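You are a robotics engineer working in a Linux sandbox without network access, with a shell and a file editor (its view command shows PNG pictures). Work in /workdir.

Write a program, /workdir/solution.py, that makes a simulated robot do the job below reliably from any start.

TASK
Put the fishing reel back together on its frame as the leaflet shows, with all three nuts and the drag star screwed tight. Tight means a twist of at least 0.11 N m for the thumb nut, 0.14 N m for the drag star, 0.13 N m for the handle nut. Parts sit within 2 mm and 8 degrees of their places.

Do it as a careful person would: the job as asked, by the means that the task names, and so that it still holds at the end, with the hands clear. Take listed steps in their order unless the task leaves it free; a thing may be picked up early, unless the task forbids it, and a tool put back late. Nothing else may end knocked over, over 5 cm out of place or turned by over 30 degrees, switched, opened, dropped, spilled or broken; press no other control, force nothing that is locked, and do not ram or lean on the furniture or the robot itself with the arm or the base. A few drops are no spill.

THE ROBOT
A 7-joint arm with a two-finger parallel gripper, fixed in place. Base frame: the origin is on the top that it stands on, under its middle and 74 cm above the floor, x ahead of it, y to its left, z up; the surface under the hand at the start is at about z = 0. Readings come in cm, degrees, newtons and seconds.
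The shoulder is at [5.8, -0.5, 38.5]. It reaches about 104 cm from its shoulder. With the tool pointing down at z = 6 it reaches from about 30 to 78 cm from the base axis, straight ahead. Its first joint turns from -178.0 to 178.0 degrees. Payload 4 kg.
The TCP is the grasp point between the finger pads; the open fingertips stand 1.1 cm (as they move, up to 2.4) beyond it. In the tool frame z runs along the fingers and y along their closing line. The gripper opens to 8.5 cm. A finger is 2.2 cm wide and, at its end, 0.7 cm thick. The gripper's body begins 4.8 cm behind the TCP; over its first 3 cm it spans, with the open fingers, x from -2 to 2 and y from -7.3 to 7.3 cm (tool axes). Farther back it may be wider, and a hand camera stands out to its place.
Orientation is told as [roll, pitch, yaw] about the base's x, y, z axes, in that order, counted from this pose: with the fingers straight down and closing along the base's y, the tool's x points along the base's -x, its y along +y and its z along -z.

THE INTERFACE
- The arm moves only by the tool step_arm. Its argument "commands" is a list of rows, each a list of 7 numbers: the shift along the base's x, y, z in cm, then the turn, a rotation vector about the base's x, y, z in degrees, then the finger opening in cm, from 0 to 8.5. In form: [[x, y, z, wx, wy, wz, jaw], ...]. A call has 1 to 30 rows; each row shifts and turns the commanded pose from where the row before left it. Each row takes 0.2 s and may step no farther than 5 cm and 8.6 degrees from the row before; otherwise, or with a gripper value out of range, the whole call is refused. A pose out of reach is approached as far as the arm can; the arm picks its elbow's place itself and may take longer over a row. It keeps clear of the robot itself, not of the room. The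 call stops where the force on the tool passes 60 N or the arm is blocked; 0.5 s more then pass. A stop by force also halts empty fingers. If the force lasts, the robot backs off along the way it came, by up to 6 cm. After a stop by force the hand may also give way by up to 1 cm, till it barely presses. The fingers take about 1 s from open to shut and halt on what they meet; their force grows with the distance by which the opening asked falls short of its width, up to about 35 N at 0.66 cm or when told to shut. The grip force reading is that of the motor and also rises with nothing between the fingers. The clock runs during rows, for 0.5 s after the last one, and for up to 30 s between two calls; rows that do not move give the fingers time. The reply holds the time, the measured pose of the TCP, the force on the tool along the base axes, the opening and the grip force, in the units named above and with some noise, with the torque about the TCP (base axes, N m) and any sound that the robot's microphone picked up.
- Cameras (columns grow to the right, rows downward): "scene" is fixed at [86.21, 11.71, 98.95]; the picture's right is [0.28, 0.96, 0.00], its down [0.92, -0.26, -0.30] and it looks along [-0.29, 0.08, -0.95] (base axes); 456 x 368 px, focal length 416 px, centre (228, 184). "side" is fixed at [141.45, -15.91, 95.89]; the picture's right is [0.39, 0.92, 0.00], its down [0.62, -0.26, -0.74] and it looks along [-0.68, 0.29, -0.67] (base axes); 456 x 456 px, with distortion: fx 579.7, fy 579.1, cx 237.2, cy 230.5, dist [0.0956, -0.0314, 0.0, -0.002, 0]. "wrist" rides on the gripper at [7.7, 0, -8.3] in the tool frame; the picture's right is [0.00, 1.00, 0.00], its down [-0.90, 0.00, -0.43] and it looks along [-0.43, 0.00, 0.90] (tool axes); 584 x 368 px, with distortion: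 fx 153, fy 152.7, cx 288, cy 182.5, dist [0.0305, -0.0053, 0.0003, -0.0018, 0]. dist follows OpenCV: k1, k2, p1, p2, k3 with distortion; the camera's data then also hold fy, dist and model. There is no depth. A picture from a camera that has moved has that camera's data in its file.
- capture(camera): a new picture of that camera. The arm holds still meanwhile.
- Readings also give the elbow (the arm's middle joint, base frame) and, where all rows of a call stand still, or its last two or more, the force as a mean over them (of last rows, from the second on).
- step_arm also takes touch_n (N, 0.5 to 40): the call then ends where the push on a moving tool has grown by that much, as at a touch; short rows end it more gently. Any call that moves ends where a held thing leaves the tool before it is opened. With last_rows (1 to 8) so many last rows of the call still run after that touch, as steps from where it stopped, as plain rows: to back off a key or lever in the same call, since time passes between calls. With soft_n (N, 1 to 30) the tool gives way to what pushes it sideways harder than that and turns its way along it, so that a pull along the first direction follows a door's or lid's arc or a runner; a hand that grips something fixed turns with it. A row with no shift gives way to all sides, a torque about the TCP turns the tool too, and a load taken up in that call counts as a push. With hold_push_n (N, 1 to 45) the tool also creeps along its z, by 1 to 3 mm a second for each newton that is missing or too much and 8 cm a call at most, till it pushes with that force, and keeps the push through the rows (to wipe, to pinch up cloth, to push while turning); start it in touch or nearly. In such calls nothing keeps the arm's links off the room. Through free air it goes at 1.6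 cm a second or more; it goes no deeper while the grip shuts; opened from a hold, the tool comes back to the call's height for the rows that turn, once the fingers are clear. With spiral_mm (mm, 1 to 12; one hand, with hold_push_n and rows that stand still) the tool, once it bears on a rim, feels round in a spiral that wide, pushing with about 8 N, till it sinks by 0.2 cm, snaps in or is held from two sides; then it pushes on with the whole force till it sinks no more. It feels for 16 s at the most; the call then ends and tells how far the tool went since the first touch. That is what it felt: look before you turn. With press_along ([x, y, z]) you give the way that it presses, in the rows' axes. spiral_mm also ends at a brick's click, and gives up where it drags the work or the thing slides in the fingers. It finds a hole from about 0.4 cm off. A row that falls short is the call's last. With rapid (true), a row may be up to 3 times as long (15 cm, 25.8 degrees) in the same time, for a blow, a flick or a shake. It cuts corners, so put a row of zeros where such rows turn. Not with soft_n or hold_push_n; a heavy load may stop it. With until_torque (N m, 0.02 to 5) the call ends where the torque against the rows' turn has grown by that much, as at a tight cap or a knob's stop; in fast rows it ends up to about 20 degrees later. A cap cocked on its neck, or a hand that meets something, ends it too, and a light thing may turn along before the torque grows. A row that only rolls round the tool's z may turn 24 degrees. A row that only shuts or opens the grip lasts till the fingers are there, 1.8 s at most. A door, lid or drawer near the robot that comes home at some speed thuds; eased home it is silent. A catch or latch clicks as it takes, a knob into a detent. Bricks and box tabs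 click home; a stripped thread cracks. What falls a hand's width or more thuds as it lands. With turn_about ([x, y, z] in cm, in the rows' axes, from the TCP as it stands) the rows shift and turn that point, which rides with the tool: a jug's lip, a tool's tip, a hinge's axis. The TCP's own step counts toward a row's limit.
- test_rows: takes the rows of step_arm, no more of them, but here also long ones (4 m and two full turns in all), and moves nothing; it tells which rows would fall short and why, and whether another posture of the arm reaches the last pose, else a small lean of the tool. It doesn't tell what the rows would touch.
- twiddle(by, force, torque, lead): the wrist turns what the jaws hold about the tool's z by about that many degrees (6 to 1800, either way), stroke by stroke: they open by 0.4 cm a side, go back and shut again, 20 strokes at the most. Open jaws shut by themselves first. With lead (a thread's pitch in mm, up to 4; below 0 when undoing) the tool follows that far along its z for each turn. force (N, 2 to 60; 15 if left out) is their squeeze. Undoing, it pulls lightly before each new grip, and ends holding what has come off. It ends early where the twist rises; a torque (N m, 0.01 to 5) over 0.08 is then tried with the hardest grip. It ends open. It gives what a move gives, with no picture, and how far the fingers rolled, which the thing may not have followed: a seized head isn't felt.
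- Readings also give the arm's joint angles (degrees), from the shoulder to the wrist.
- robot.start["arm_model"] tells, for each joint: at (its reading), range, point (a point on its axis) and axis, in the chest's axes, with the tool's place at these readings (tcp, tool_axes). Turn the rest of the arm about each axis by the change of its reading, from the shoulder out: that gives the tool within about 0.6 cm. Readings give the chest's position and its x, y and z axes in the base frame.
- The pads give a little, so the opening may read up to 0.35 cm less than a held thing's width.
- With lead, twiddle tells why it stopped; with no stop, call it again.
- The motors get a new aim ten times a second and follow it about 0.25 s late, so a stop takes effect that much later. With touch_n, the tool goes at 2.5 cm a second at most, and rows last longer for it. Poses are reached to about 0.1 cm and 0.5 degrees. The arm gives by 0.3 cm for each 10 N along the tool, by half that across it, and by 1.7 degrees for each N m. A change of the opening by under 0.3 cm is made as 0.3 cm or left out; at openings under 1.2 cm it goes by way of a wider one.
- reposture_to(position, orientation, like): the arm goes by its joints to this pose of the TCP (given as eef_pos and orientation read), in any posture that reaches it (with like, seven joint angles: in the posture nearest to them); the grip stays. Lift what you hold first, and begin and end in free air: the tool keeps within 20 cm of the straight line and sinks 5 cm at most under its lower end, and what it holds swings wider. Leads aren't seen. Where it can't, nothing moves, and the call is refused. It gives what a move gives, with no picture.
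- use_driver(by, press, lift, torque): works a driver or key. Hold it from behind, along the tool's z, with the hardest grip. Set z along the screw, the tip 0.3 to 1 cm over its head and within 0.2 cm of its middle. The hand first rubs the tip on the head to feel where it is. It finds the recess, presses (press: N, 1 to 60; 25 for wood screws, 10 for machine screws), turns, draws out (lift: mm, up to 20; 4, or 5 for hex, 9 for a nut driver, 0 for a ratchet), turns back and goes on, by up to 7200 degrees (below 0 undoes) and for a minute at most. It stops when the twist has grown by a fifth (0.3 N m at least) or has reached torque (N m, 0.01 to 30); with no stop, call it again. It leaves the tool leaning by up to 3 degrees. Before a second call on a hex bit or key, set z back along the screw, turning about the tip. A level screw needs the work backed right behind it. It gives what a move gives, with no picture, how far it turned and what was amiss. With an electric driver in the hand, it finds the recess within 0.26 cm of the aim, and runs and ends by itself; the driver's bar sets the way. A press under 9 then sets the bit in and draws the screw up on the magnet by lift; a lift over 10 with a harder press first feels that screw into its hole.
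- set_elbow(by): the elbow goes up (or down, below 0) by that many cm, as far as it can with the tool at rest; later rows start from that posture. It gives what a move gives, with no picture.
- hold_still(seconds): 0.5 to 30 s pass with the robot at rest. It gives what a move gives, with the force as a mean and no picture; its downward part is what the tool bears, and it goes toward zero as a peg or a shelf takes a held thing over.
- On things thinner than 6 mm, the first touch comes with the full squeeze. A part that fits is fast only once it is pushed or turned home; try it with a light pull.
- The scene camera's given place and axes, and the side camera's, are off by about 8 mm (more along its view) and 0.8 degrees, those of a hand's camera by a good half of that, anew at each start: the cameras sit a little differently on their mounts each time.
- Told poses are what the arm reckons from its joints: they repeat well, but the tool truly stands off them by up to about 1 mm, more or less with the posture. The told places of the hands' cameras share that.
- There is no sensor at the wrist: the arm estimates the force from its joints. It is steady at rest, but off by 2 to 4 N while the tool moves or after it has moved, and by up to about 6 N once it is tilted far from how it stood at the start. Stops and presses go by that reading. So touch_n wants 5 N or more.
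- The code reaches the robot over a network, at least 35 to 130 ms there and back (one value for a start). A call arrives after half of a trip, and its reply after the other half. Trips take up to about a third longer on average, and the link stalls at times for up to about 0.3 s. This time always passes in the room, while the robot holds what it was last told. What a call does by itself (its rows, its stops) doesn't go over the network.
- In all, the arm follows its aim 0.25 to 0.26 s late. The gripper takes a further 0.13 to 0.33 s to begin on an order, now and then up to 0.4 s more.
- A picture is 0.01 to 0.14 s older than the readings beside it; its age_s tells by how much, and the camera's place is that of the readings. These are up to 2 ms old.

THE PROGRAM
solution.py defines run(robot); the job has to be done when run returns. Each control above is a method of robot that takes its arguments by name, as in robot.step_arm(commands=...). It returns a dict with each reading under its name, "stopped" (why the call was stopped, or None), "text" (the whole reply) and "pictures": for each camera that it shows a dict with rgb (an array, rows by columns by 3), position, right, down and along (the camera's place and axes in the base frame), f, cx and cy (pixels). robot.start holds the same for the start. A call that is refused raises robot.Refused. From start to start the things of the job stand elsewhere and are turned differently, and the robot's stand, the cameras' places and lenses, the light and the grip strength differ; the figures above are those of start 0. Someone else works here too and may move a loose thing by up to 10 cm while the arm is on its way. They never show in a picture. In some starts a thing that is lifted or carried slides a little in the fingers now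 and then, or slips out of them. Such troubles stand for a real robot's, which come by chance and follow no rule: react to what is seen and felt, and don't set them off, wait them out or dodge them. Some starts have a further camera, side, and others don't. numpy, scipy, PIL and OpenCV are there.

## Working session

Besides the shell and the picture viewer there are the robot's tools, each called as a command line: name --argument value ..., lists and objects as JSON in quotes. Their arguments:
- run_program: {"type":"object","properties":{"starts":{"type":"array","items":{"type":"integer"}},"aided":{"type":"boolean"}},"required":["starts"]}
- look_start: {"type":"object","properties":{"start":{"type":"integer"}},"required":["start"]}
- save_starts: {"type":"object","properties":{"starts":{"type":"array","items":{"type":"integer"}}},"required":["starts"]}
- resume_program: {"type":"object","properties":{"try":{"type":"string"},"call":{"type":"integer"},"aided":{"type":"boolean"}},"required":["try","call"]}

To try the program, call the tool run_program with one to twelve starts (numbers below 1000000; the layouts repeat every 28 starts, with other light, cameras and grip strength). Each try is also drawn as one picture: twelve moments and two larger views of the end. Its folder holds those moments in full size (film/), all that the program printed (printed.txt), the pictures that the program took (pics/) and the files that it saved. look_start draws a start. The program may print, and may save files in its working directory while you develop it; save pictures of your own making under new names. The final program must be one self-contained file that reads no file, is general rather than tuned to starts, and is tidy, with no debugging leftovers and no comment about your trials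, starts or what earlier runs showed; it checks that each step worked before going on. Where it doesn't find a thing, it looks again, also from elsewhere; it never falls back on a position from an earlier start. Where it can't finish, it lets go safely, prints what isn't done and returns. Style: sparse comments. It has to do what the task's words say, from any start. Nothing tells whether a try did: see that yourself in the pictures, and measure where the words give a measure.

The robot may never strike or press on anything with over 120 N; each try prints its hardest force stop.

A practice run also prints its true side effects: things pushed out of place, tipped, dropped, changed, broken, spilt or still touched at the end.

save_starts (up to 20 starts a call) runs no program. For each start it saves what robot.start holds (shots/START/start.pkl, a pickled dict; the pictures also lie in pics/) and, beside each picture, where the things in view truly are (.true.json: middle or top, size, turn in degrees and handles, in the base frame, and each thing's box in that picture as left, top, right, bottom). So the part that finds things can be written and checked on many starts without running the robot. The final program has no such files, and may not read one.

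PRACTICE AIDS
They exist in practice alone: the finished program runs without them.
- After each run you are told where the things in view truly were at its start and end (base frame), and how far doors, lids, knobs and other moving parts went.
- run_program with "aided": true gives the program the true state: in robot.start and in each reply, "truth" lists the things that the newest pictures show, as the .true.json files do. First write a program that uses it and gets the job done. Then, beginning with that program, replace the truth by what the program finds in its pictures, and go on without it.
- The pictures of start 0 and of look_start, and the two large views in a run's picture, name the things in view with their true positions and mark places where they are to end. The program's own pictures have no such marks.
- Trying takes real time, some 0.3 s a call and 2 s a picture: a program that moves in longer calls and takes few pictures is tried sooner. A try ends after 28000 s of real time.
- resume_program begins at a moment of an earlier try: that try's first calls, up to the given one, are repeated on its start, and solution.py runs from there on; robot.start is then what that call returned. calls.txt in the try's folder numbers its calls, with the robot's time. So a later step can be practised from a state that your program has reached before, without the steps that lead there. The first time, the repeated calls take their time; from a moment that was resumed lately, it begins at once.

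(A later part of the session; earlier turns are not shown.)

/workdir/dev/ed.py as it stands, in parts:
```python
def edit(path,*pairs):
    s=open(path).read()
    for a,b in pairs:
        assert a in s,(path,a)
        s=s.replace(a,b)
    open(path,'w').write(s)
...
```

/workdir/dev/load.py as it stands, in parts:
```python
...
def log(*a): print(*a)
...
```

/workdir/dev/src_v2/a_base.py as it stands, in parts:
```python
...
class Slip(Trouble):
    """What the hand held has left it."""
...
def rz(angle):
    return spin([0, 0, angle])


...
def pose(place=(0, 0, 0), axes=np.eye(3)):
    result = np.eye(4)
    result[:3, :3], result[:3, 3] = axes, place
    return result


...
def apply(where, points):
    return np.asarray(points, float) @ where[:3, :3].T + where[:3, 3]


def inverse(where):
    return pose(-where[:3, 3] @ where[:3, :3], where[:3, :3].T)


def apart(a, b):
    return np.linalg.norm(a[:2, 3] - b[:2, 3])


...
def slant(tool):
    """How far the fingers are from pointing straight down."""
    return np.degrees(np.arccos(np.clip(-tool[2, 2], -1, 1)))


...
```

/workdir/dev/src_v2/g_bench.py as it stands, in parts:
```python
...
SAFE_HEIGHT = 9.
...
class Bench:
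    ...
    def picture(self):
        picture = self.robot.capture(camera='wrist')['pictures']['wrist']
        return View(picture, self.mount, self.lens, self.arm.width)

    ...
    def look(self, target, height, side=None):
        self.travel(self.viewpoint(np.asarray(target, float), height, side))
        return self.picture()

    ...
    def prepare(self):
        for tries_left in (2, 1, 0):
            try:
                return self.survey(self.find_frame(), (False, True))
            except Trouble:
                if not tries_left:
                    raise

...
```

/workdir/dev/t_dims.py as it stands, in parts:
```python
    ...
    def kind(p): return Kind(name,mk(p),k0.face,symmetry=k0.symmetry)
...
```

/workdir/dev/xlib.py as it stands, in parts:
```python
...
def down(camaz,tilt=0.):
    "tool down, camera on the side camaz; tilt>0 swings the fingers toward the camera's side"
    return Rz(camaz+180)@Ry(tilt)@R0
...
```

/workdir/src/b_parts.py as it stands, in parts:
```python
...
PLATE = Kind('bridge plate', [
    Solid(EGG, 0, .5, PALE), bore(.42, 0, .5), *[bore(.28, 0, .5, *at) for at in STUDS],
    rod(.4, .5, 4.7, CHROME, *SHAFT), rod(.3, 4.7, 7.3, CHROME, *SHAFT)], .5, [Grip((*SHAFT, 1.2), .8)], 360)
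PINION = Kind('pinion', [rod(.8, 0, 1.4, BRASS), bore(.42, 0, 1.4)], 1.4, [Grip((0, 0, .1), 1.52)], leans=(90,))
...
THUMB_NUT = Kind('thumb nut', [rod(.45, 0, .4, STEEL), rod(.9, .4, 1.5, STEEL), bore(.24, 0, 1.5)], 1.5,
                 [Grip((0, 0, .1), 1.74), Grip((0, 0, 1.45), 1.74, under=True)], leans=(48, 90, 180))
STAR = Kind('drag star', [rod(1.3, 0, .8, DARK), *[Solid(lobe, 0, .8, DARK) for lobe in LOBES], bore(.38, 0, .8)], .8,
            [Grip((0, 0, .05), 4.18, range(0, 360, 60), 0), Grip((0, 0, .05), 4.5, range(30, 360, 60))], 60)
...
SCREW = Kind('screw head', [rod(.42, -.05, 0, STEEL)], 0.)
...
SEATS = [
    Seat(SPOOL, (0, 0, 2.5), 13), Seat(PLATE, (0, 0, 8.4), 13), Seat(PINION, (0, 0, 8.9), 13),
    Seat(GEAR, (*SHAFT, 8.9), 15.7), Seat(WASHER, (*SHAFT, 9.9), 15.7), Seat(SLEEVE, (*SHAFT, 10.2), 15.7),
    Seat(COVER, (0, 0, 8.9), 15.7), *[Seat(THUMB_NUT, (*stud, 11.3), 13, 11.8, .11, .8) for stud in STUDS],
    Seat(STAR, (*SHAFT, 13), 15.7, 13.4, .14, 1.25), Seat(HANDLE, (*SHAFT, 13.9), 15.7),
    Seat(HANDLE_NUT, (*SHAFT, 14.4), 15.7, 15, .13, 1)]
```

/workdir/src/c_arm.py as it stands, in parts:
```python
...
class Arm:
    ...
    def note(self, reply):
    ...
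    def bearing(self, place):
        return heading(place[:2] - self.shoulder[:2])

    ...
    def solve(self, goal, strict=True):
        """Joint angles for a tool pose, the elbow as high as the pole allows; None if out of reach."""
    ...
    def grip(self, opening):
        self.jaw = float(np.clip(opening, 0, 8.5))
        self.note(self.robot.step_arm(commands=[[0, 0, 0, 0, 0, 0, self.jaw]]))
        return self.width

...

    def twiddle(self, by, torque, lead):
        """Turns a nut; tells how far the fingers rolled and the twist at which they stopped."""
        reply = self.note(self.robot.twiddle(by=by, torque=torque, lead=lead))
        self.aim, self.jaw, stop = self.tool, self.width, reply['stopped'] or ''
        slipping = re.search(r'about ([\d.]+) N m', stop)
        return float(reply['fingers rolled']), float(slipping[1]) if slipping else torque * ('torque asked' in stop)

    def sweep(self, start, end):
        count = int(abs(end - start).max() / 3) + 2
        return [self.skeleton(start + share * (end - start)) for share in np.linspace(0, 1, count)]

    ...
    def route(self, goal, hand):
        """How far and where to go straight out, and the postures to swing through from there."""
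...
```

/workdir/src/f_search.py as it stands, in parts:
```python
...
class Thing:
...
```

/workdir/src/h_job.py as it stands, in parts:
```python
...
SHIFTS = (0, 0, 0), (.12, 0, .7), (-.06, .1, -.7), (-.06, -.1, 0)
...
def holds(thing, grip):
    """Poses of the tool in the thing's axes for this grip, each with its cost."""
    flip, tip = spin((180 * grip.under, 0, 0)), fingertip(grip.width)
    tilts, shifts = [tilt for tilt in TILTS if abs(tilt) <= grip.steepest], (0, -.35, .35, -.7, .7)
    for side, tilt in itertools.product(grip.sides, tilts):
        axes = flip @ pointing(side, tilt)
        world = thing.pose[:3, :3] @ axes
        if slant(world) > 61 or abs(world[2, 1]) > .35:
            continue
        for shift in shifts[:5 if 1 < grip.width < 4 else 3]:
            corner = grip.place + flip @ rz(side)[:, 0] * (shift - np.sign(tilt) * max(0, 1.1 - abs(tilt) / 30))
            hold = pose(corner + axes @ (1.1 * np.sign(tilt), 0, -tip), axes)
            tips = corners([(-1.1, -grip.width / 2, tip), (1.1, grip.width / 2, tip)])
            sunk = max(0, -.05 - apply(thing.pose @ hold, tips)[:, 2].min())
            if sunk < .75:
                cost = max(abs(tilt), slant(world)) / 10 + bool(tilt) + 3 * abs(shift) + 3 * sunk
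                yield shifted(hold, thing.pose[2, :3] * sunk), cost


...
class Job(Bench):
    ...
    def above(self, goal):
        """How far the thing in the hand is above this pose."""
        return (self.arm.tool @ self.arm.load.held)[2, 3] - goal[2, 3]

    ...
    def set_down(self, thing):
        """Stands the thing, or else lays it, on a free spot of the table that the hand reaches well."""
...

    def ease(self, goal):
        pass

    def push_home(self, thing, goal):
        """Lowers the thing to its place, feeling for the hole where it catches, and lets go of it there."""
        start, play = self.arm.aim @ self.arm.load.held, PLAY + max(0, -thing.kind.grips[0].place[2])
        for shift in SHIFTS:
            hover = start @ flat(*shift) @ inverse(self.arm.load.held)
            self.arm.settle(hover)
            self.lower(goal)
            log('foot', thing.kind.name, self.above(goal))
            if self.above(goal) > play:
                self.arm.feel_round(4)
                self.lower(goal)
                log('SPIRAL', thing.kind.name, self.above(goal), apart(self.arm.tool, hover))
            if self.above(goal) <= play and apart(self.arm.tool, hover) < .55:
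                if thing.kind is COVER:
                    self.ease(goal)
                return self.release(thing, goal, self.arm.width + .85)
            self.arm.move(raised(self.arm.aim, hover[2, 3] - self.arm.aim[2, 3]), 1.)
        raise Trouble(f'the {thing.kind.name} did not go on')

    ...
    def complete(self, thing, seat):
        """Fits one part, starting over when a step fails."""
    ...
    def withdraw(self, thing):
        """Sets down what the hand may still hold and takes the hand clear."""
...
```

```bash
cd /workdir; python - <<'E'
import sys; sys.path.insert(0,'dev')
from ed import *
edit('src/c_arm.py',('''    def twiddle(self, by''','''    def wiggle(self):
        """Circles and rocks the tool a little while it presses down."""
        phase = np.linspace(0, 4 * np.pi, 29)
        swell = np.minimum(1, np.minimum(phase, phase[::-1]) / 2.5)[:, None]
        waves = np.cos(phase[:, None] * (1, 1, 0, 1.5, 1.5, 1.5) - np.radians((0, 90, 0, 0, 90, 90)))
        steps = np.diff(swell * waves * (.25, .25, 0, 1.7, 1.7, 1.2), axis=0).tolist()
        self.note(self.robot.step_arm(commands=[step + [self.jaw] for step in steps], hold_push_n=7,
                                      press_along=[0, 0, -1]))
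        self.aim = self.tool

    def twiddle(self, by'''))
edit('src/h_job.py',
('''    def ease(self, goal):
        pass
''','''    def ease(self, goal):
        """Works the cover's bearing onto the end of the spool's shaft."""
        for _ in range(3):
            self.arm.wiggle()
            log('eased', self.above(goal))
            if self.above(goal) < 0:
                break
'''),
('for shift in SHIFTS:','for shift in SHIFTS[:1] if thing.kind is PLATE else SHIFTS:       # a miss tilts the plate in the grip'),
('''                cost = max(abs(tilt), slant(world)) / 10 + bool(tilt) + 3 * abs(shift) + 3 * sunk
''','''                lever = abs(grip.place @ rz(side)[:, 0])
                cost = max(abs(tilt), slant(world)) / 10 + bool(tilt) + 3 * abs(shift) + 3 * sunk + .8 * lever
'''))
E
cat dev/m_drop.py | head -5; cat > dev/m_drop.py <<'E'

EXTRA = {}
def T(name, near):
    ts = [t for t in _TRUTH if t['name'] == name]
    return min(ts, key=lambda t: np.linalg.norm(np.subtract(t['centre'], near))) if ts else None
def dev_main(robot):
    job = Job(robot); arm = job.arm; job.prepare()
    EXTRA.update(lens=job.lens, mount=job.mount, frame=job.frame, leaflet=job.leaflet, drops=[])
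    rng = np.random.default_rng(int(abs(job.frame[0, 3]) * 1000) + SEED)
    st = dict(inject=False, intact=True)
    real_travel = arm.travel
    def travel(goal):
        if not (st['inject'] and arm.load and goal[2, 3] > 12 and apart(goal, job.frame) < 9): return real_travel(goal)
        st['inject'] = False
        length, out, legs = arm.route(goal, dict(opening=min(arm.width, 8.5), load=arm.load))
        rows = arm.rows(arm.aim, out, 3.) if length else []; joints = arm.solve(out, False); at = out
        for spot, end in legs:
            path = [at] + [tool for _, _, tool in arm.sweep(joints, end)[1:-1]] + [spot]
            rows += [row for a, b in zip(path, path[1:]) for row in arm.rows(a, b, 2.5)]; at, joints = spot, end
        rows += arm.rows(at, goal, 2.5)
        lengths = np.cumsum([np.linalg.norm(r[:3]) for r in rows]); k = int(np.searchsorted(lengths, rng.uniform(0, lengths[-1])))
        rows = rows[:k + 3]
        for row in rows[max(0, k - 1):]: row[6] = min(8.5, arm.width + .6)
        rows += [[0, 0, 0, 0, 0, 0, rows[-1][6]]] * 2
        load = arm.load; arm.load = None
        for first in range(0, len(rows), 30): arm.note(robot.step_arm(commands=rows[first:first + 30]))
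        arm.aim = arm.tool; thing = st['thing']; here = arm.tool[:3, 3].copy()
        # record views of where it truly is
        known = [(t.kind.name, t.pose, t.fitted) for t in job.things]; n0 = len(_REC)
        arm.grip(3.); job.picture(); ts = [t for t in _TRUTH if t['name'] == thing.kind.name and not any(o.kind is thing.kind and o.pose is not None and apart(o.pose, pose(t['centre'])) < .4 for o in job.things)]
        t = ts[0] if ts else None; back_to = arm.aim
        if t is not None and t['centre'][2] > -1:
            c = np.array(t['centre']); local = apply(inverse(job.frame), c)
            log('DROP', thing.kind.name, 'share', k / len(lengths), 'from', apply(inverse(job.frame), here), 'at', local, 'z', c[2], 'tilt', t['tilt'], 'away', np.linalg.norm((c - here)[:2]), 'intact', st['intact'])
        else: log('DROP', thing.kind.name, 'unseen', 'from', apply(inverse(job.frame), here))
        EXTRA['drops'].append(dict(name=thing.kind.name, known=known, first=n0, here=here, truth=t))
        raise Slip('injected')
    arm.travel = travel
    first = int(rng.integers(0, 5)) * (rng.random() < .6)
    for n, (thing, seat) in enumerate(zip(job.things, SEATS)):
        st.update(inject=n >= first, thing=thing); t0 = _NOW[0]; count = len(EXTRA['drops'])
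        if seat.tight and seat.kind is not STAR: seat = replace(seat, tight=0.)
        if not st['intact']:
            real_insert = Job.insert
            def insert(thing, seat):
                if st['inject']: return real_insert(job, thing, seat)
                job.set_down(thing); raise StopIteration
            job.insert = insert; seat = replace(seat, tight=0.)
        try:
            job.complete(thing, seat); result = 'OK'
        except StopIteration: result = 'OK-held'
        except Impasse as e:
            result = 'FAIL ' + str(e); st['intact'] = st['intact'] and seat.kind in (THUMB_NUT, PINION); job.withdraw(thing)
            if len(EXTRA['drops']) > count:
                arm.floor = SAFE_HEIGHT; d = EXTRA['drops'][-1]; d['close'] = len(_REC)
                t = d['truth'] or next((t for r in _REC[::-1][:25] for t in r['truth'] or [] if t['name'] == thing.kind.name), None)
                if t is not None and t['centre'][2] > -1:
                    for turn in (90, 0, -90):
                        with suppress(Trouble, robot.Refused):
                            b = arm.bearing(np.array(t['centre'])); job.look(np.array(t['centre']) + rz(b + turn) @ (5, 0, 0), 19, b + turn)
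                    t = T(thing.kind.name, t['centre']); log('LEFT', t)
                arm.floor = 0.
            thing.pose = None; thing.kind = replace(thing.kind, grips=()); job.things.remove(thing); job.things.insert(n, Thing(SCREW, pose((0, 0, 0))))
        if len(EXTRA['drops']) > count: EXTRA['drops'][-1].update(result=result, last=len(_REC))
        log('RESULT', seat.kind.name, result, 'dt', _NOW[0] - t0)
    print('done')
SEED = 0
E
dev/build.sh m_drop.py; python - <<'E'
exec(open('/workdir/dev/load.py').read())
phase = np.linspace(0, 4 * np.pi, 29)
swell = np.minimum(1, np.minimum(phase, phase[::-1]) / 2.5)[:, None]
waves = np.cos(phase[:, None] * (1, 1, 0, 1.5, 1.5, 1.5) - np.radians((0, 90, 0, 0, 90, 90)))
print((swell * waves * (.25, .25, 0, 1.7, 1.7, 1.2))[::4])
print(PLATE.grips[0].place @ rz(30)[:,0])
E
```

```text
EXTRA = {}
def dev_main(robot):
    job = Job(robot); EXTRA.update(lens=job.lens)
    views = job.find_frame(); EXTRA.update(mount=job.mount, frame=job.frame, leaflet=job.leaflet)
[[ 0.     0.     0.     0.     0.     0.   ]
 [-0.04   0.175  0.    -1.1    0.53   0.374]
 [-0.225 -0.108  0.     1.06  -1.329 -0.938]
 [ 0.156 -0.195  0.    -0.378  1.657  1.17 ]
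 [ 0.156  0.195  0.    -0.378 -1.657 -1.17 ]
 [-0.225  0.108  0.     1.06   1.329  0.938]
 [-0.04  -0.175  0.    -1.1   -0.53  -0.374]
 [ 0.    -0.     0.     0.    -0.    -0.   ]]
-1.3499999999999999
```

run_program --starts '[2,4,7,9,10,11,12,13,15,16,20,24]' --aided true

```text
start 2: the program ran to its end; ended at 1890 s after 1023 calls; force stops 0; side effects: none; picture: runs/018_start2/film.png
truly, at the start (base frame, cm): line spool middle [1.0, 40.6, 4.1], turned 99.0 degrees; bridge plate middle [42.6, 12.6, 3.7], turned 61.0 degrees; pinion middle [38.5, 42.3, 0.7], turned -105.0 degrees; main gear middle [50.5, 47.7, 0.5], turned 0.0 degrees; drag washer middle [10.4, 30.0, 1.7], turned 4.0 degrees; drag sleeve middle [65.1, 48.9, 1.4], turned 68.0 degrees; side cover middle [73.9, 23.3, 1.9], turned -101.0 degrees; paddle handle middle [78.4, 36.5, 1.6], turned 8.0 degrees; thumb nut middle [43.9, 48.1, 0.8], turned -148.0 degrees; thumb nut middle [54.0, 32.4, 0.8], turned -157.0 degrees; drag star middle [88.2, 28.9, 0.5], turned -54.0 degrees; handle nut middle [60.2, 44.9, 0.9], turned 13.0 degrees
truly, at the end (base frame, cm): line spool middle [45.0, 33.9, 6.6], turned 12.0 degrees; bridge plate middle [45.0, 33.5, 12.1], turned 0.0 degrees; pinion middle [45.0, 33.9, 9.6], turned -48.0 degrees; main gear middle [40.8, 47.5, 1.7], turned -85.0 degrees; drag washer middle [27.0, 30.9, 0.2], turned 28.0 degrees; drag sleeve middle [46.9, 25.4, 1.0], turned -102.0 degrees; side cover middle [60.0, 16.0, 1.9], turned -105.0 degrees; paddle handle middle [63.2, 31.1, 1.6], turned -150.0 degrees; thumb nut middle [51.0, 53.9, 0.9], turned 74.0 degrees; thumb nut middle [85.2, 45.9, 0.9], turned 23.0 degrees; drag star middle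 [54.0, -2.0, 0.5], turned -135.0 degrees; handle nut middle [57.0, 7.0, 0.9], turned -137.0 degrees
done

start 4: the program ran to its end; ended at 2036 s after 1037 calls; force stops 0; side effects: surf cover was dropped, not set down; surf crank was dropped, not set down; surf gear was dropped, not set down; picture: runs/018_start4/film.png
truly, at the start (base frame, cm): line spool middle [53.8, -23.0, 4.1], turned -133.0 degrees; bridge plate middle [25.4, -19.2, 3.7], turned 6.0 degrees; pinion middle [63.5, -12.1, 0.7], turned 168.0 degrees; main gear middle [36.0, -35.2, 0.5], turned -135.0 degrees; drag washer middle [44.1, -23.9, 1.7], turned 15.0 degrees; drag sleeve middle [45.3, -12.6, 1.4], turned 109.0 degrees; side cover middle [59.8, 13.9, 1.9], turned -130.0 degrees; paddle handle middle [70.0, 26.3, 1.6], turned 98.0 degrees; thumb nut middle [54.8, -11.4, 0.8], turned -152.0 degrees; thumb nut middle [73.7, 17.8, 0.8], turned 121.0 degrees; drag star middle [68.5, -15.4, 0.5], turned 55.0 degrees; handle nut middle [43.8, 6.1, 0.9], turned -79.0 degrees; washer peg middle [44.1, -23.9, 1.1], turned 15.0 degrees; spool block middle [31.1, -8.5, 0.7], turned 45.0 degrees
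truly, at the end (base frame, cm): line spool middle [50.2, -0.7, 6.6], turned -75.0 degrees; bridge plate middle [50.5, -0.9, 12.1], turned 45.0 degrees; pinion middle [50.2, -0.7, 9.6], turned 168.0 degrees; main gear middle [52.1, -2.6, 9.4], turned -170.0 degrees; drag washer middle [52.1, -2.6, 10.1], turned 19.0 degrees; drag sleeve middle [52.1, -2.6, 11.6], turned 19.0 degrees; side cover middle [50.5, -0.9, 10.8], turned 45.0 degrees; paddle handle middle [52.1, -2.7, 15.5], turned 43.0 degrees; thumb nut middle [47.3, -2.8, 12.5], turned -164.0 degrees; thumb nut middle [52.3, 2.2, 12.5], turned 46.0 degrees; drag star middle [52.1, -2.6, 13.5], turned 60.0 degrees; handle nut middle [52.1, -2.6, 15.9], turned -91.0 degrees; spool block middle [31.1, -8.5, 0.7], turned 45.0 degrees; washer peg middle [44.1, -23.9, 1.1], turned 15.0 degrees; leaflet middle [30.4, 22.5, 13.3], turned 42.0 degrees
done

start 7: the program ran to its end; ended at 1869 s after 939 calls; force stops 0; side effects: none; picture: runs/018_start7/film.png
truly, at the start (base frame, cm): line spool middle [29.1, 28.0, 4.1], turned -128.0 degrees; bridge plate middle [33.4, 46.5, 3.7], turned -147.0 degrees; pinion middle [38.5, 15.8, 0.7], turned 26.0 degrees; main gear middle [15.6, 50.6, 0.5], turned 110.0 degrees; drag washer middle [11.1, 29.4, 1.7], turned 2.0 degrees; drag sleeve middle [17.4, 29.6, 1.4], turned -27.0 degrees; side cover middle [77.6, 37.1, 1.9], turned 144.0 degrees; paddle handle middle [77.9, 16.6, 1.6], turned -99.0 degrees; thumb nut middle [30.4, 35.4, 0.8], turned -34.0 degrees; thumb nut middle [50.5, 9.9, 0.8], turned 106.0 degrees; drag star middle [61.0, 38.6, 0.5], turned 108.0 degrees; handle nut middle [47.0, 50.7, 0.9], turned 134.0 degrees
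truly, at the end (base frame, cm): line spool middle [40.0, 33.9, 6.6], turned -154.0 degrees; bridge plate middle [40.0, 33.6, 12.1], turned 0.0 degrees; pinion middle [40.0, 33.9, 9.6], turned -122.0 degrees; main gear middle [40.0, 31.3, 9.4], turned 11.0 degrees; drag washer middle [38.0, 32.1, 9.8], turned -7.0 degrees; side cover middle [65.0, 41.7, 2.3], turned 108.0 degrees; paddle handle middle [46.1, 6.9, 1.6], turned -45.0 degrees; thumb nut middle [15.0, 31.1, 0.9], turned 149.0 degrees; thumb nut middle [46.1, 19.3, 0.9], turned -108.0 degrees; drag star middle [61.2, 36.7, 0.5], turned 139.0 degrees; handle nut middle [55.1, 27.9, 0.9], turned 116.0 degrees; spool block middle [21.0, 41.9, 0.7], turned -1.0 degrees; leaflet middle [33.0, 66.4, 13.3], turned -3.0 degrees; washer peg middle [10.9, 29.3, 1.1], turned 1.0 degrees
done

start 9: the program ran to its end; ended at 1948 s after 1090 calls; force stops 1, the hardest at 71 N; side effects: none; picture: runs/018_start9/film.png
truly, at the start (base frame, cm): line spool middle [75.1, 15.0, 4.1], turned -139.0 degrees; bridge plate middle [44.9, 15.9, 3.7], turned 36.0 degrees; pinion middle [62.2, 21.5, 0.7], turned 28.0 degrees; main gear middle [55.7, -11.6, 0.5], turned -170.0 degrees; drag washer middle [41.5, -11.4, 1.7], turned 59.0 degrees; drag sleeve middle [71.1, 22.5, 1.4], turned 5.0 degrees; side cover middle [69.6, 6.0, 1.9], turned -58.0 degrees; paddle handle middle [80.7, 35.5, 1.6], turned -130.0 degrees; thumb nut middle [76.1, 38.9, 0.8], turned -98.0 degrees; thumb nut middle [63.9, 25.6, 0.8], turned 70.0 degrees; drag star middle [70.0, 36.5, 0.5], turned -152.0 degrees; handle nut middle [77.2, 0.4, 0.9], turned -113.0 degrees; washer peg middle [41.5, -11.4, 1.1],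 turned 59.0 degrees; spool block middle [38.2, 5.7, 0.7], turned 45.0 degrees
truly, at the end (base frame, cm): line spool middle [57.2, 13.4, 6.6], turned -133.0 degrees; bridge plate middle [43.8, 13.1, 4.7], turned 52.0 degrees; pinion middle [58.3, 14.4, 8.9], turned 32.0 degrees; main gear middle [67.8, 0.5, 0.5], turned 143.0 degrees; drag washer middle [48.3, -4.6, 0.2], turned 44.0 degrees; drag sleeve middle [67.9, 14.1, 1.0], turned -15.0 degrees; side cover middle [63.3, -4.4, 1.9], turned -64.0 degrees; paddle handle middle [45.3, -26.9, 0.9], turned 167.0 degrees; thumb nut middle [59.4, 16.4, 12.5], turned -113.0 degrees; thumb nut middle [60.3, 31.3, 0.8], turned -173.0 degrees; drag star middle [57.4, -22.5, 0.5], turned 91.0 degrees; handle nut middle [48.3, -19.5, 0.9], turned 6.0 degrees; washer peg middle [41.5, -11.4, 1.1], turned 59.0 degrees; spool block middle [38.2, 5.7, 0.7], turned 45.0 degrees
done

start 10: the program ran to its end; ended at 1737 s after 897 calls; force stops 0; side effects: none; picture: runs/018_start10/film.png
truly, at the start (base frame, cm): line spool middle [61.5, -9.0, 4.1], turned -152.0 degrees; bridge plate middle [16.8, -22.3, 3.7], turned -128.0 degrees; pinion middle [44.8, -20.1, 0.7], turned -19.0 degrees; main gear middle [52.3, -13.5, 0.5], turned 49.0 degrees; drag washer middle [40.2, -30.3, 1.7], turned 68.0 degrees; drag sleeve middle [39.1, -2.5, 1.4], turned 1.0 degrees; side cover middle [61.4, 9.4, 1.9], turned -49.0 degrees; paddle handle middle [67.6, 20.9, 1.6], turned 84.0 degrees; thumb nut middle [58.2, 24.4, 0.8], turned 32.0 degrees; thumb nut middle [74.8, 33.3, 0.8], turned 124.0 degrees; drag star middle [77.6, 0.4, 0.5], turned -61.0 degrees; handle nut middle [41.5, -12.0,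 0.9], turned 91.0 degrees; spool block middle [31.1, -8.5, 0.7], turned 45.0 degrees; leaflet middle [34.6, 24.8, 13.3], turned 53.0 degrees; washer peg middle [40.2, -30.3, 1.1], turned 68.0 degrees
truly, at the end (base frame, cm): line spool middle [50.2, -0.7, 6.6], turned -103.0 degrees; bridge plate middle [50.5, -1.0, 12.1], turned 45.0 degrees; pinion middle [50.2, -0.7, 9.6], turned -170.0 degrees; main gear middle [52.2, -2.7, 9.4], turned 16.0 degrees; drag washer middle [52.2, -2.7, 10.1], turned 93.0 degrees; drag sleeve middle [49.2, -3.6, 9.9], turned -177.0 degrees; side cover middle [56.1, -21.7, 1.9], turned -165.0 degrees; paddle handle middle [74.2, 11.3, 1.6], turned 75.0 degrees; thumb nut middle [53.3, 20.3, 0.8], turned 29.0 degrees; thumb nut middle [47.3, 14.2, 0.8], turned 74.0 degrees; drag star middle [50.1, -33.7, 0.5], turned 45.0 degrees; handle nut middle [44.0, -39.7, 0.9], turned 134.0 degrees; washer peg middle [40.2, -30.3, 1.1], turned 68.0 degrees; spool block middle [31.1, -8.5, 0.7], turned 45.0 degrees
done

start 11: the program ran to its end; ended at 2058 s after 1058 calls; force stops 0; side effects: none; picture: runs/018_start11/film.png
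truly, at the start (base frame, cm): line spool middle [29.0, 12.6, 4.1], turned -3.0 degrees; bridge plate middle [19.4, 38.9, 3.7], turned -57.0 degrees; pinion middle [74.9, 33.8, 0.7], turned -44.0 degrees; main gear middle [49.7, 18.6, 0.5], turned -2.0 degrees; drag washer middle [30.9, 25.0, 1.7], turned -9.0 degrees; drag sleeve middle [67.2, 8.1, 1.4], turned 99.0 degrees; side cover middle [62.9, 42.5, 1.9], turned -43.0 degrees; paddle handle middle [94.7, 22.4, 1.6], turned -150.0 degrees; thumb nut middle [58.1, 21.3, 0.8], turned -41.0 degrees; thumb nut middle [64.6, 25.1, 0.8], turned -165.0 degrees; drag star middle [92.9, 41.1, 0.5], turned 104.0 degrees; handle nut middle [48.2, 37.6, 0.9], turned -123.0 degrees; spool block middle [36.0, 37.0, 0.7], turned 0.0 degrees; washer peg middle [30.9, 25.0, 1.1], turned -9.0 degrees
truly, at the end (base frame, cm): line spool middle [55.0, 29.0, 6.6], turned -3.0 degrees; bridge plate middle [50.1, 40.8, 4.6], turned -71.0 degrees; pinion middle [61.1, -1.1, 0.7], turned 162.0 degrees; main gear middle [58.0, 14.0, 0.5], turned -21.0 degrees; drag washer middle [40.0, 26.1, 0.2], turned -45.0 degrees; drag sleeve middle [58.1, 4.9, 1.4], turned 124.0 degrees; side cover middle [65.2, 48.5, 2.1], turned -3.0 degrees; paddle handle middle [46.1, -1.0, 1.6], turned -135.0 degrees; thumb nut middle [52.1, 7.9, 0.8], turned -57.0 degrees; thumb nut middle [58.2, 27.5, 4.1], turned -84.0 degrees; drag star middle [49.6, 20.5, 2.1], turned 90.0 degrees; handle nut middle [46.2, 38.7, 0.9], turned -95.0 degrees
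done

start 12: the program ran to its end; ended at 1591 s after 767 calls; force stops 0; side effects: surf cover was dropped, not set down; surf gear was dropped, not set down; surf bridge was dropped, not set down; picture: runs/018_start12/film.png
truly, at the start (base frame, cm): line spool middle [50.0, 37.9, 4.1], turned -82.0 degrees; bridge plate middle [19.5, 52.7, 3.7], turned -90.0 degrees; pinion middle [34.4, 37.3, 0.7], turned -146.0 degrees; main gear middle [48.8, 18.4, 0.5], turned 157.0 degrees; drag washer middle [16.1, 34.6, 1.7], turned 15.0 degrees; drag sleeve middle [72.8, 11.7, 1.4], turned -71.0 degrees; side cover middle [47.4, 8.4, 1.9], turned 61.0 degrees; paddle handle middle [78.0, 38.5, 1.6], turned -128.0 degrees; thumb nut middle [86.6, 15.6, 0.8], turned -136.0 degrees; thumb nut middle [62.6, 23.8, 0.8], turned -8.0 degrees; drag star middle [60.0, 31.2, 0.5], turned 175.0 degrees; handle nut middle [32.0, 24.0, 0.9], turned -78.0 degrees; spool block middle [26.0, 37.0, 0.7], turned 0.0 degrees; leaflet middle [49.3, 61.5, 13.3], turned -6.0 degrees; washer peg middle [16.1, 34.6, 1.1], turned 15.0 degrees
truly, at the end (base frame, cm): line spool middle [44.9, 29.0, 6.6], turned -116.0 degrees; bridge plate middle [45.1, 28.7, 12.1], turned 0.0 degrees; pinion middle [43.4, 29.5, 9.6], turned 111.0 degrees; main gear middle [45.1, 26.3, 9.4], turned 22.0 degrees; drag washer middle [25.4, 34.2, 1.6], turned 101.0 degrees; drag sleeve middle [60.0, 11.1, 1.4], turned -54.0 degrees; side cover middle [44.4, 24.9, 11.6], turned -22.0 degrees; paddle handle middle [57.0, -1.0, 1.6], turned 180.0 degrees; thumb nut middle [87.9, 14.2, 0.9], turned -168.0 degrees; thumb nut middle [46.8, 29.8, 9.7], turned 49.0 degrees; drag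 star middle [60.1, 20.0, 0.5], turned -15.0 degrees; handle nut middle [37.6, 29.0, 2.9], turned -132.0 degrees; spool block middle [26.0, 37.0, 0.7], turned 0.0 degrees; washer peg middle [16.1, 34.6, 1.1], turned 15.0 degrees; leaflet middle [49.3, 61.5, 13.3], turned -6.0 degrees
done

start 13: the program ran to its end; ended at 1770 s after 932 calls; force stops 0; side effects: none; picture: runs/018_start13/film.png
truly, at the start (base frame, cm): line spool middle [37.4, 42.8, 4.1], turned -70.0 degrees; bridge plate middle [-0.7, 37.2, 3.7], turned 79.0 degrees; pinion middle [29.8, 18.9, 0.7], turned -57.0 degrees; main gear middle [28.8, 41.7, 0.5], turned 137.0 degrees; drag washer middle [16.8, 34.7, 1.7], turned -1.0 degrees; drag sleeve middle [72.9, 38.7, 1.4], turned -50.0 degrees; side cover middle [59.8, 39.5, 1.9], turned 7.0 degrees; paddle handle middle [61.4, 9.2, 1.6], turned 68.0 degrees; thumb nut middle [44.1, 22.7, 0.8], turned 89.0 degrees; thumb nut middle [52.6, 26.0, 0.8], turned -100.0 degrees; drag star middle [67.2, 19.1, 0.5], turned -174.0 degrees; handle nut middle [32.8, 26.5, 0.9], turned -169.0 degrees; spool block middle [21.0, 42.0, 0.7], turned 0.0 degrees; washer peg middle [16.8, 34.7, 1.1], turned -1.0 degrees; leaflet middle [49.5, 64.6, 13.3], turned 3.0 degrees
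truly, at the end (base frame, cm): line spool middle [61.0, 53.4, 3.9], turned 26.0 degrees; bridge plate middle [45.7, 10.9, 3.7], turned 1.0 degrees; pinion middle [52.0, 19.0, 0.7], turned -8.0 degrees; main gear middle [25.0, 28.0, 0.5], turned 117.0 degrees; drag washer middle [58.0, 21.9, 0.2], turned -69.0 degrees; drag sleeve middle [64.1, 28.0, 1.4], turned -37.0 degrees; side cover middle [50.8, 38.6, 3.0], turned -5.0 degrees; paddle handle middle [64.1, -2.0, 1.6], turned 60.0 degrees; thumb nut middle [40.0, 18.9, 0.8], turned -33.0 degrees; thumb nut middle [55.8, 38.4, 0.8], turned -42.0 degrees; drag star middle [52.1, 0.9, 0.5], turned 165.0 degrees; handle nut middle [55.1, 28.0, 0.9], turned -141.0 degrees; leaflet middle [49.5, 64.6, 13.3], turned 3.0 degrees; spool block middle [20.9, 42.0, 0.7], turned -1.0 degrees; washer peg middle [16.8, 34.7, 1.1], turned -1.0 degrees
done

start 15: the program ran to its end; ended at 1545 s after 713 calls; force stops 0; side effects: surf gear was dropped, not set down; surf crank was dropped, not set down; surf cover was dropped, not set down; surf bridge was dropped, not set down; picture: runs/018_start15/film.png
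truly, at the start (base frame, cm): line spool middle [53.6, 35.3, 4.1], turned 89.0 degrees; bridge plate middle [15.3, 34.4, 3.7], turned -152.0 degrees; pinion middle [39.4, 40.0, 0.7], turned -158.0 degrees; main gear middle [38.9, 32.6, 0.5], turned 170.0 degrees; drag washer middle [13.7, 22.4, 1.7], turned 15.0 degrees; drag sleeve middle [84.6, 21.5, 1.4], turned 45.0 degrees; side cover middle [57.0, -1.1, 1.9], turned 72.0 degrees; paddle handle middle [72.2, 6.5, 1.6], turned -140.0 degrees; thumb nut middle [48.6, 7.5, 0.8], turned 32.0 degrees; thumb nut middle [46.0, 35.7, 0.8], turned 12.0 degrees; drag star middle [71.2, 31.3, 0.5], turned -96.0 degrees; handle nut middle [29.8, 14.8, 0.9], turned 17.0 degrees
truly, at the end (base frame, cm): 
done

start 16: the program ran to its end; ended at 1612 s after 814 calls; force stops 0; side effects: none; picture: runs/018_start16/film.png
truly, at the start (base frame, cm): line spool middle [44.9, 45.5, 4.1], turned -79.0 degrees; bridge plate middle [39.9, 9.4, 3.7], turned 141.0 degrees; pinion middle [20.6, 43.1, 0.7], turned -134.0 degrees; main gear middle [50.1, 21.0, 0.5], turned -94.0 degrees; drag washer middle [19.7, 31.7, 1.7], turned -36.0 degrees; drag sleeve middle [57.3, 22.2, 1.4], turned 104.0 degrees; side cover middle [57.6, 47.2, 1.9], turned 2.0 degrees; paddle handle middle [82.1, 21.8, 1.6], turned 155.0 degrees; thumb nut middle [38.8, 38.4, 0.8], turned -143.0 degrees; thumb nut middle [77.7, 39.5, 0.8], turned 72.0 degrees; drag star middle [69.4, 23.1, 0.5], turned -158.0 degrees; handle nut middle [67.9, 57.0, 0.9], turned 22.0 degrees; spool block middle [31.0, 42.0, 0.7], turned 0.0 degrees; washer peg middle [19.7, 31.7, 1.1], turned -36.0 degrees
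truly, at the end (base frame, cm): 
done

start 20: the program ran to its end; ended at 2237 s after 1098 calls; force stops 1, the hardest at 60 N; side effects: none; picture: runs/018_start20/film.png
truly, at the start (base frame, cm): line spool middle [43.6, 57.4, 4.1], turned -136.0 degrees; bridge plate middle [18.9, 29.5, 3.7], turned 10.0 degrees; pinion middle [44.8, 32.5, 0.7], turned 22.0 degrees; main gear middle [33.6, 45.2, 0.5], turned -62.0 degrees; drag washer middle [22.4, 49.1, 1.7], turned -109.0 degrees; drag sleeve middle [25.2, 15.0, 1.4], turned 16.0 degrees; side cover middle [43.4, 0.8, 1.9], turned 60.0 degrees; paddle handle middle [34.4, 12.5, 1.6], turned -3.0 degrees; thumb nut middle [37.4, 37.2, 0.8], turned 39.0 degrees; thumb nut middle [36.9, -14.4, 0.8], turned -58.0 degrees; drag star middle [28.3, -0.1, 0.5], turned 79.0 degrees; handle nut middle [46.4, 27.4, 0.9], turned 77.0 degrees
truly, at the end (base frame, cm): 
done

start 24: the program ran to its end; ended at 1795 s after 839 calls; force stops 2, the hardest at 71 N; side effects: none; picture: runs/018_start24/film.png
truly, at the start (base frame, cm): line spool middle [52.5, 48.5, 4.1], turned -167.0 degrees; bridge plate middle [16.9, 22.6, 3.7], turned -15.0 degrees; pinion middle [36.2, 34.2, 0.7], turned -88.0 degrees; main gear middle [25.6, 63.8, 0.5], turned -130.0 degrees; drag washer middle [38.2, 59.2, 1.7], turned -107.0 degrees; drag sleeve middle [31.0, 13.5, 1.4], turned -165.0 degrees; side cover middle [45.1, 26.6, 1.9], turned 138.0 degrees; paddle handle middle [30.8, -6.3, 1.6], turned 104.0 degrees; thumb nut middle [14.3, 9.1, 0.8], turned -29.0 degrees; thumb nut middle [35.8, 0.1, 0.8], turned 120.0 degrees; drag star middle [17.2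, -4.8, 0.5], turned 149.0 degrees; handle nut middle [20.3, 39.4, 0.9], turned -44.0 degrees
truly, at the end (base frame, cm): line spool middle [34.0, 25.0, 6.6], turned -144.0 degrees; bridge plate middle [33.6, 25.1, 12.1], turned -90.0 degrees; main gear middle [31.3, 25.1, 9.4], turned 124.0 degrees; drag washer middle [31.3, 25.1, 10.1], turned 169.0 degrees; drag sleeve middle [31.3, 25.0, 11.6], turned 43.0 degrees; side cover middle [33.6, 25.0, 10.8], turned -89.0 degrees; paddle handle middle [45.8, -8.0, 1.6], turned 150.0 degrees; thumb nut middle [57.9, 45.3, 0.9], turned -83.0 degrees; thumb nut middle [60.2, 59.0, 0.9], turned -23.0 degrees; drag star middle [50.6, 23.0, 2.1], turned -53.0 degrees; handle nut middle [28.0, 40.1, 0.9], turned -132.0 degrees; spool block middle [42.0, 44.0, 0.7], turned -90.0 degrees; washer peg middle [38.1, 59.2, 1.1], turned -107.0 degrees; leaflet middle [65.8, 18.1, 13.3], turned -89.0 degrees
done
```

```bash
cd /workdir; cat > dev/t_drops.py <<'E'
import re,glob,sys,collections
rows=collections.defaultdict(list)
for f in sorted(glob.glob('runs/%s_*/log.txt'%sys.argv[1])):
    d=None; tr=[]; left=''
    for l in open(f):
        m=re.search(r'\] DROP (.*?) (share (\S+) from \[(.*?)\] at \[(.*?)\] z (\S+) tilt (\S+) away (\S+) intact (\S+)|unseen)',l)
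        if m: d=m; tr=[]; left=''
        elif '] TROUBLE' in l: tr.append('T')
        elif '] STAGE' in l: tr.append('s')
        elif '] SEEK' in l: tr.append('?')
        elif '] LEFT' in l:
            q=re.search(r"'centre': (\[.*?\]).*'tilt': (\d+)",l); left=' L%s t%s'%(q[1].split()[-1],q[2]) if q else ''
        elif '] RESULT' in l and d:
            res=re.sub(r' dt.*','',l.split('RESULT '+d[1]+' ')[1].strip()); res=res.replace('the '+d[1],'').replace('FAIL ','F:').replace('  ',' ')[:22]
            if d[3]:
                fr=[float(x) for x in d[4].split()]; at=[float(x) for x in d[5].split()]
                rows[d[1]].append('%2s h%2.0f r%2.0f at(%3.0f,%3.0f) z%4.1f t%3s a%2.0f %s %s %s%s'%(f.split('start')[1].split('/')[0],fr[2],(fr[0]**2+fr[1]**2)**.5,at[0],at[1],at[2],d[7],float(d[8]),d[9][0],''.join(tr)[:8],res,left))
            else: rows[d[1]].append('%2s unseen %s %s%s'%(f.split('start')[1].split('/')[0],''.join(tr)[:8],res,left))
            d=None
for k,v in rows.items():
    print(k,sum('OK' in x for x in v),'/',len(v)); print('\n'.join(x for x in v if len(sys.argv)<3 or 'OK' not in x))
E
python dev/t_drops.py 018
```

```text
line spool 7 / 8
10 h21 r 8 at(  2,-11) z 4.1 t  0 a 3 T ? OK
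12 h17 r10 at(  5,  9) z 4.1 t  0 a 0 T ? OK
13 h27 r 2 at( 20, 18) z 3.9 t 19 a26 T ? F: was not found L3.9] t19
15 h19 r 9 at(  4, 10) z 4.1 t  0 a 2 T ? OK
20 h14 r32 at(-32,  9) z 4.1 t  0 a 2 T ? OK
24 h26 r12 at(-11, 10) z 3.9 t 19 a 2 T ? OK
 4 h17 r17 at(-13,-18) z 4.1 t  0 a 6 T ? OK
 9 h17 r15 at( 11, -9) z 3.9 t 19 a 0 T ? OK
bridge plate 6 / 9
10 h18 r27 at(-28, -1) z 3.7 t  0 a 1 T ? OK
11 h29 r 2 at(  4, 14) z 3.1 t111 a16 T ?T? F: was not found L3.1] t111
12 h23 r17 at(-10, 16) z 3.7 t  0 a 4 T ?? OK
13 h20 r 3 at( -2,-16) z 3.7 t  0 a13 F ?s OK-held
15 h29 r 2 at( 21, 14) z 3.7 t  0 a27 T ? OK
20 h18 r 3 at(  1, -0) z15.0 t 17 a 3 T ? F: was not found L11.2] t17
24 h14 r18 at(  3,-17) z 3.7 t  0 a 2 T ? OK
 4 h18 r22 at(-26,  0) z 3.7 t  0 a 6 T ? OK
 9 h20 r11 at( -7, 10) z 4.7 t 14 a 2 T ?TTTTTTT F:the grip missed  L4.7] t15
pinion 7 / 11
10 h24 r 2 at(  6,-12) z 0.7 t 90 a12 T ?ss OK
11 h12 r17 at( 17,  4) z 0.7 t 90 a 1 F ?TTTTTTs OK-held
12 h21 r 0 at( -2,  1) z 9.6 t 90 a 2 T ? F: was not found L9.6] t90
13 h 8 r16 at(-11,-17) z 0.7 t 90 a 4 F ?Ts OK-held
15 h20 r 0 at( -1,  3) z 9.6 t  0 a 4 T ? F: was not found L9.6] t0
16 unseen ? OK
 2 h17 r 5 at( -4,  7) z 0.7 t  0 a 4 T ? OK
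20 h19 r 1 at( -7, 19) z 0.7 t180 a19 F ?s OK-held
24 h26 r 2 at( -3,  1) z 9.6 t  0 a 1 T ? F: was not found L9.6] t0
 4 h11 r15 at(  1,-16) z 0.7 t  0 a 2 T ? OK
 9 h29 r 1 at(  1,  0) z 8.9 t  0 a 1 F ? F: was not found L8.9] t0
main gear 10 / 12
10 h11 r11 at( -7,-11) z 0.5 t  0 a 2 T ? OK
11 h 8 r11 at( -5, -9) z 0.5 t  0 a 0 F ?s OK-held
12 unseen ? OK
13 h10 r11 at(-11,  8) z 0.5 t  0 a 3 F ?s OK-held
15 h22 r 3 at( -7, -7) z 1.5 t 41 a 9 T ?Ts OK
16 h19 r 3 at( -0, -3) z 9.4 t  0 a 0 T  OK
 2 h18 r 7 at( -4, 14) z 1.7 t 90 a12 T ? F: was not found L1.7] t90
20 unseen ?s OK-held
24 h12 r31 at(-36, -7) z 0.5 t  0 a 6 T ? OK
 4 h18 r12 at(-11,-11) z 0.5 t  0 a 4 T ? OK
 7 h12 r20 at(-16, 13) z 0.5 t180 a 2 T ? OK
 9 h19 r 3 at( -2,-16) z 0.5 t180 a14 F ?TTTTTTT F:the grip missed  L0.5] t180
drag washer 8 / 11
10 h17 r12 at(-13,-12) z 0.2 t  0 a 5 T ? OK
11 h 9 r22 at(-23, -2) z 0.6 t 19 a 2 F ?s OK-held
12 h14 r15 at(-20,  5) z 1.6 t180 a 6 T ? F: was not found L1.6] t180
13 h14 r11 at(-17,  3) z 0.2 t  0 a 6 F ?s OK-held
16 h14 r13 at(-16,  1) z 0.2 t  0 a 2 T ? OK
 2 h16 r10 at(-15,  2) z 0.2 t  0 a 5 F ?s OK-held
20 unseen ?TTTTTTT F: has moved
24 h12 r29 at(-31,  2) z 0.2 t180 a 5 T ? OK
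 4 h 9 r22 at(-11,-11) z 0.2 t  0 a 7 T ? OK
 7 h21 r 3 at( -2, -1) z 9.6 t 25 a 3 T ? F: was not found L9.6] t25
 9 h11 r18 at(-20, -8) z 0.2 t  0 a 4 F ?s OK-held
drag sleeve 7 / 11
10 h22 r 3 at( -2, -1) z10.3 t137 a 2 T ??TT?T? F: was not found L10.3] t137
11 h11 r18 at( 10,-19) z 1.4 t  0 a 4 F ?s OK-held
12 h10 r29 at( 27,-18) z 1.4 t  0 a 4 F ?s OK-held
13 h 9 r31 at( 33,  3) z 1.4 t  0 a 3 F ?s OK-held
15 h16 r22 at( 33,-10) z 1.4 t  0 a14 F ?s OK-held
16 h10 r13 at(  8,-12) z 1.4 t  0 a 2 T ? OK
 2 h23 r 2 at( 12, -2) z 1.0 t105 a11 F ?s?sssss F: could not be held s L1.0] t105
24 h20 r 7 at( 14, -2) z 1.4 t  0 a 7 T ? OK
 4 h27 r 3 at(-23,-39) z 1.0 t107 a42 T ?sTTsTs? OK
 7 h26 r 3 at(-42,-18) z 1.4 t  0 a43 F ? F: was not found L1.4] t0
 9 h12 r12 at(  8, -7) z 1.0 t107 a 4 F ?TTTTTTT F:there is no way to t L1.0] t107
side cover 7 / 12
10 h33 r 3 at( 42,-14) z 1.9 t  0 a42 F ?ss OK-held
11 h23 r 7 at( 10, 20) z 2.1 t170 a15 F ?? F: was not found L2.1] t170
12 h30 r 3 at( -0, -4) z11.6 t 72 a 3 F ? F: was not found L11.7] t70
13 h22 r 8 at( 10,  4) z 3.0 t 15 a 3 F ?TTTTTTT F:the grip missed  L3.0] t15
15 h28 r 3 at(  8,-37) z 1.9 t  0 a35 F ?s OK-held
16 h23 r 8 at(  7,  9) z 3.0 t 14 a 3 T ?TTTTTTT F:the grip missed  L2.9] t13
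 2 h11 r29 at( 30,-10) z 1.9 t  0 a 2 F ?s OK-held
20 unseen ?s OK-held
24 h18 r11 at(  2, 11) z 1.9 t  0 a 3 T ? OK
 4 h24 r 0 at( -0, -0) z12.2 t 14 a 0 T  OK
 7 h16 r24 at( 25,  7) z 2.3 t  6 a 2 F ?TTTTTTT F:the grip missed  L2.3] t6
 9 h13 r18 at(  5,-18) z 1.9 t  0 a 0 F ?s OK-held
thumb nut 13 / 24
10 h23 r 4 at(  7,-11) z 0.9 t 90 a16 F ?ss OK-held
10 h19 r 5 at( 10,  4) z 0.9 t 90 a 5 F ?ss OK-held
11 h27 r 2 at(  3, -1) z 4.1 t105 a 5 F T?? F: was not found L4.1] t105
11 h18 r 5 at( 10,-13) z 0.9 t 90 a12 F ?ss OK-held
12 h25 r 2 at(  2,  1) z 9.7 t  0 a 4 F ? F: was not found L9.7] t0
12 h 9 r39 at( 43,-15) z 0.9 t 90 a 7 F ?TTTTTTT F:there is no way to t L0.9] t90
13 h17 r 4 at(  5,-19) z 1.0 t101 a21 F ?TTT?TTT F: has moved L0.9] t90
13 h18 r 7 at(  3,-18) z 0.9 t 90 a17 F ?TTTTss OK-held
15 h17 r 4 at( -4,  1) z12.5 t  0 a 0 F  OK
15 h20 r 4 at(-12, 18) z 0.8 t180 a22 F ?s OK-held
16 h24 r 4 at(-15, -2) z 0.9 t 90 a11 F ?TTTTTTT F:no clear way for the L0.9] t90
16 h18 r 9 at(-15, -2) z 0.9 t 90 a24 F ?s OK-held
 2 h17 r 5 at(  6, 19) z 0.9 t 90 a18 F ?TTTTTTT F:there is no way to t L0.9] t90
 2 h17 r 4 at(  6, 20) z 0.9 t 90 a20 F ?TTTTTTT F:there is no way to t L0.9] t90
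20 unseen ?T?TTTTs F:the grip missed 
20 unseen ???TTTTT F:there is no way to t
24 h21 r 4 at( -1,  2) z12.2 t 90 a 3 T ?TT?TTTT F:the grip missed  L12.2] t89
24 h17 r 7 at(  8, -8) z 0.8 t180 a 5 T ? OK
 4 h26 r 4 at(  9,-24) z 0.9 t 90 a27 T ??ssss?T OK
 4 h19 r 8 at( -3, 15) z 0.9 t 90 a19 T ?ss OK
 7 h14 r 8 at(-23, -5) z 0.9 t 90 a17 F ??????TT F:the grip missed  L0.9] t90
 7 h11 r18 at(-25, -3) z 0.9 t 90 a37 F ?s OK-held
 9 h17 r 8 at(  4, 17) z 0.8 t  0 a16 F ?s OK-held
 9 h17 r 4 at(  4,  1) z12.5 t  0 a 0 F  OK
drag star 9 / 11
10 unseen ?ss OK-held
11 h19 r 3 at( -5, -8) z 2.1 t 90 a 7 F ?TTTTTTT F:the grip missed  L2.1] t90
12 h19 r 6 at( 13,  1) z 0.5 t180 a 7 F ?s OK-held
13 h12 r20 at( 23,-11) z 0.5 t  0 a 5 F ?s OK-held
15 unseen ?s OK-held
16 h12 r16 at( 22,-11) z 0.5 t180 a 9 F ?s OK-held
 2 h 8 r31 at( 15,-30) z 0.5 t  0 a 2 F ?T?s OK-held
20 unseen ?s OK-held
24 h21 r 3 at(  3, -2) z11.8 t  0 a 3 T ? F: was not found L11.8] t0
 4 h 9 r21 at(  2,-23) z 0.5 t  0 a 2 T ? OK
 9 h19 r 3 at(  5,-20) z 0.5 t  0 a18 F ?s OK-held
paddle handle 9 / 11
10 h16 r19 at( 24,  0) z 1.6 t  0 a 6 F ?s OK-held
11 h19 r 3 at(  1,-21) z 1.6 t  0 a18 F ?s OK-held
12 h15 r22 at( 22,  5) z 0.9 t 88 a 2 F ?sT?s OK-held
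13 h10 r32 at( 21,-25) z 1.6 t  0 a 1 F ?s OK-held
15 unseen ?s OK-held
16 unseen ?T?TTTTT F: has moved
 2 h25 r 3 at( 14,  3) z 1.6 t  0 a12 F ?s OK-held
24 h10 r32 at( 32, -3) z 1.6 t  0 a 1 F ?s OK-held
 4 h19 r18 at( 23, -5) z 0.9 t 88 a 5 T ?TTss OK
 7 h21 r 3 at( -3,-19) z 0.9 t 89 a17 F ?ss OK-held
 9 h10 r31 at( 33,  1) z 0.9 t 88 a 4 F ?TTs?TTT F: has moved L0.9] t88
handle nut 11 / 11
10 h22 r 3 at(-23,-15) z 1.0 t 90 a26 F ?ss OK-held
12 h22 r 3 at( -7, -0) z 2.9 t180 a 5 F  OK
13 h12 r 8 at( -7, -8) z 0.9 t  0 a 2 F ?s OK-held
15 unseen  OK
16 unseen ?s OK-held
 2 h21 r 2 at( 11,  7) z 0.9 t180 a11 F ?sss OK-held
20 unseen ?s OK-held
24 h20 r 7 at(  9,-21) z 1.0 t 90 a21 F ?sTsTss OK-held
 4 h20 r 3 at(  5,-14) z 1.0 t 90 a13 T ?s OK
 7 h13 r13 at(  7, 13) z 0.9 t  0 a 2 F ?s OK-held
 9 h17 r 9 at( 12,-13) z 1.0 t 90 a10 F ?ss OK-held
```

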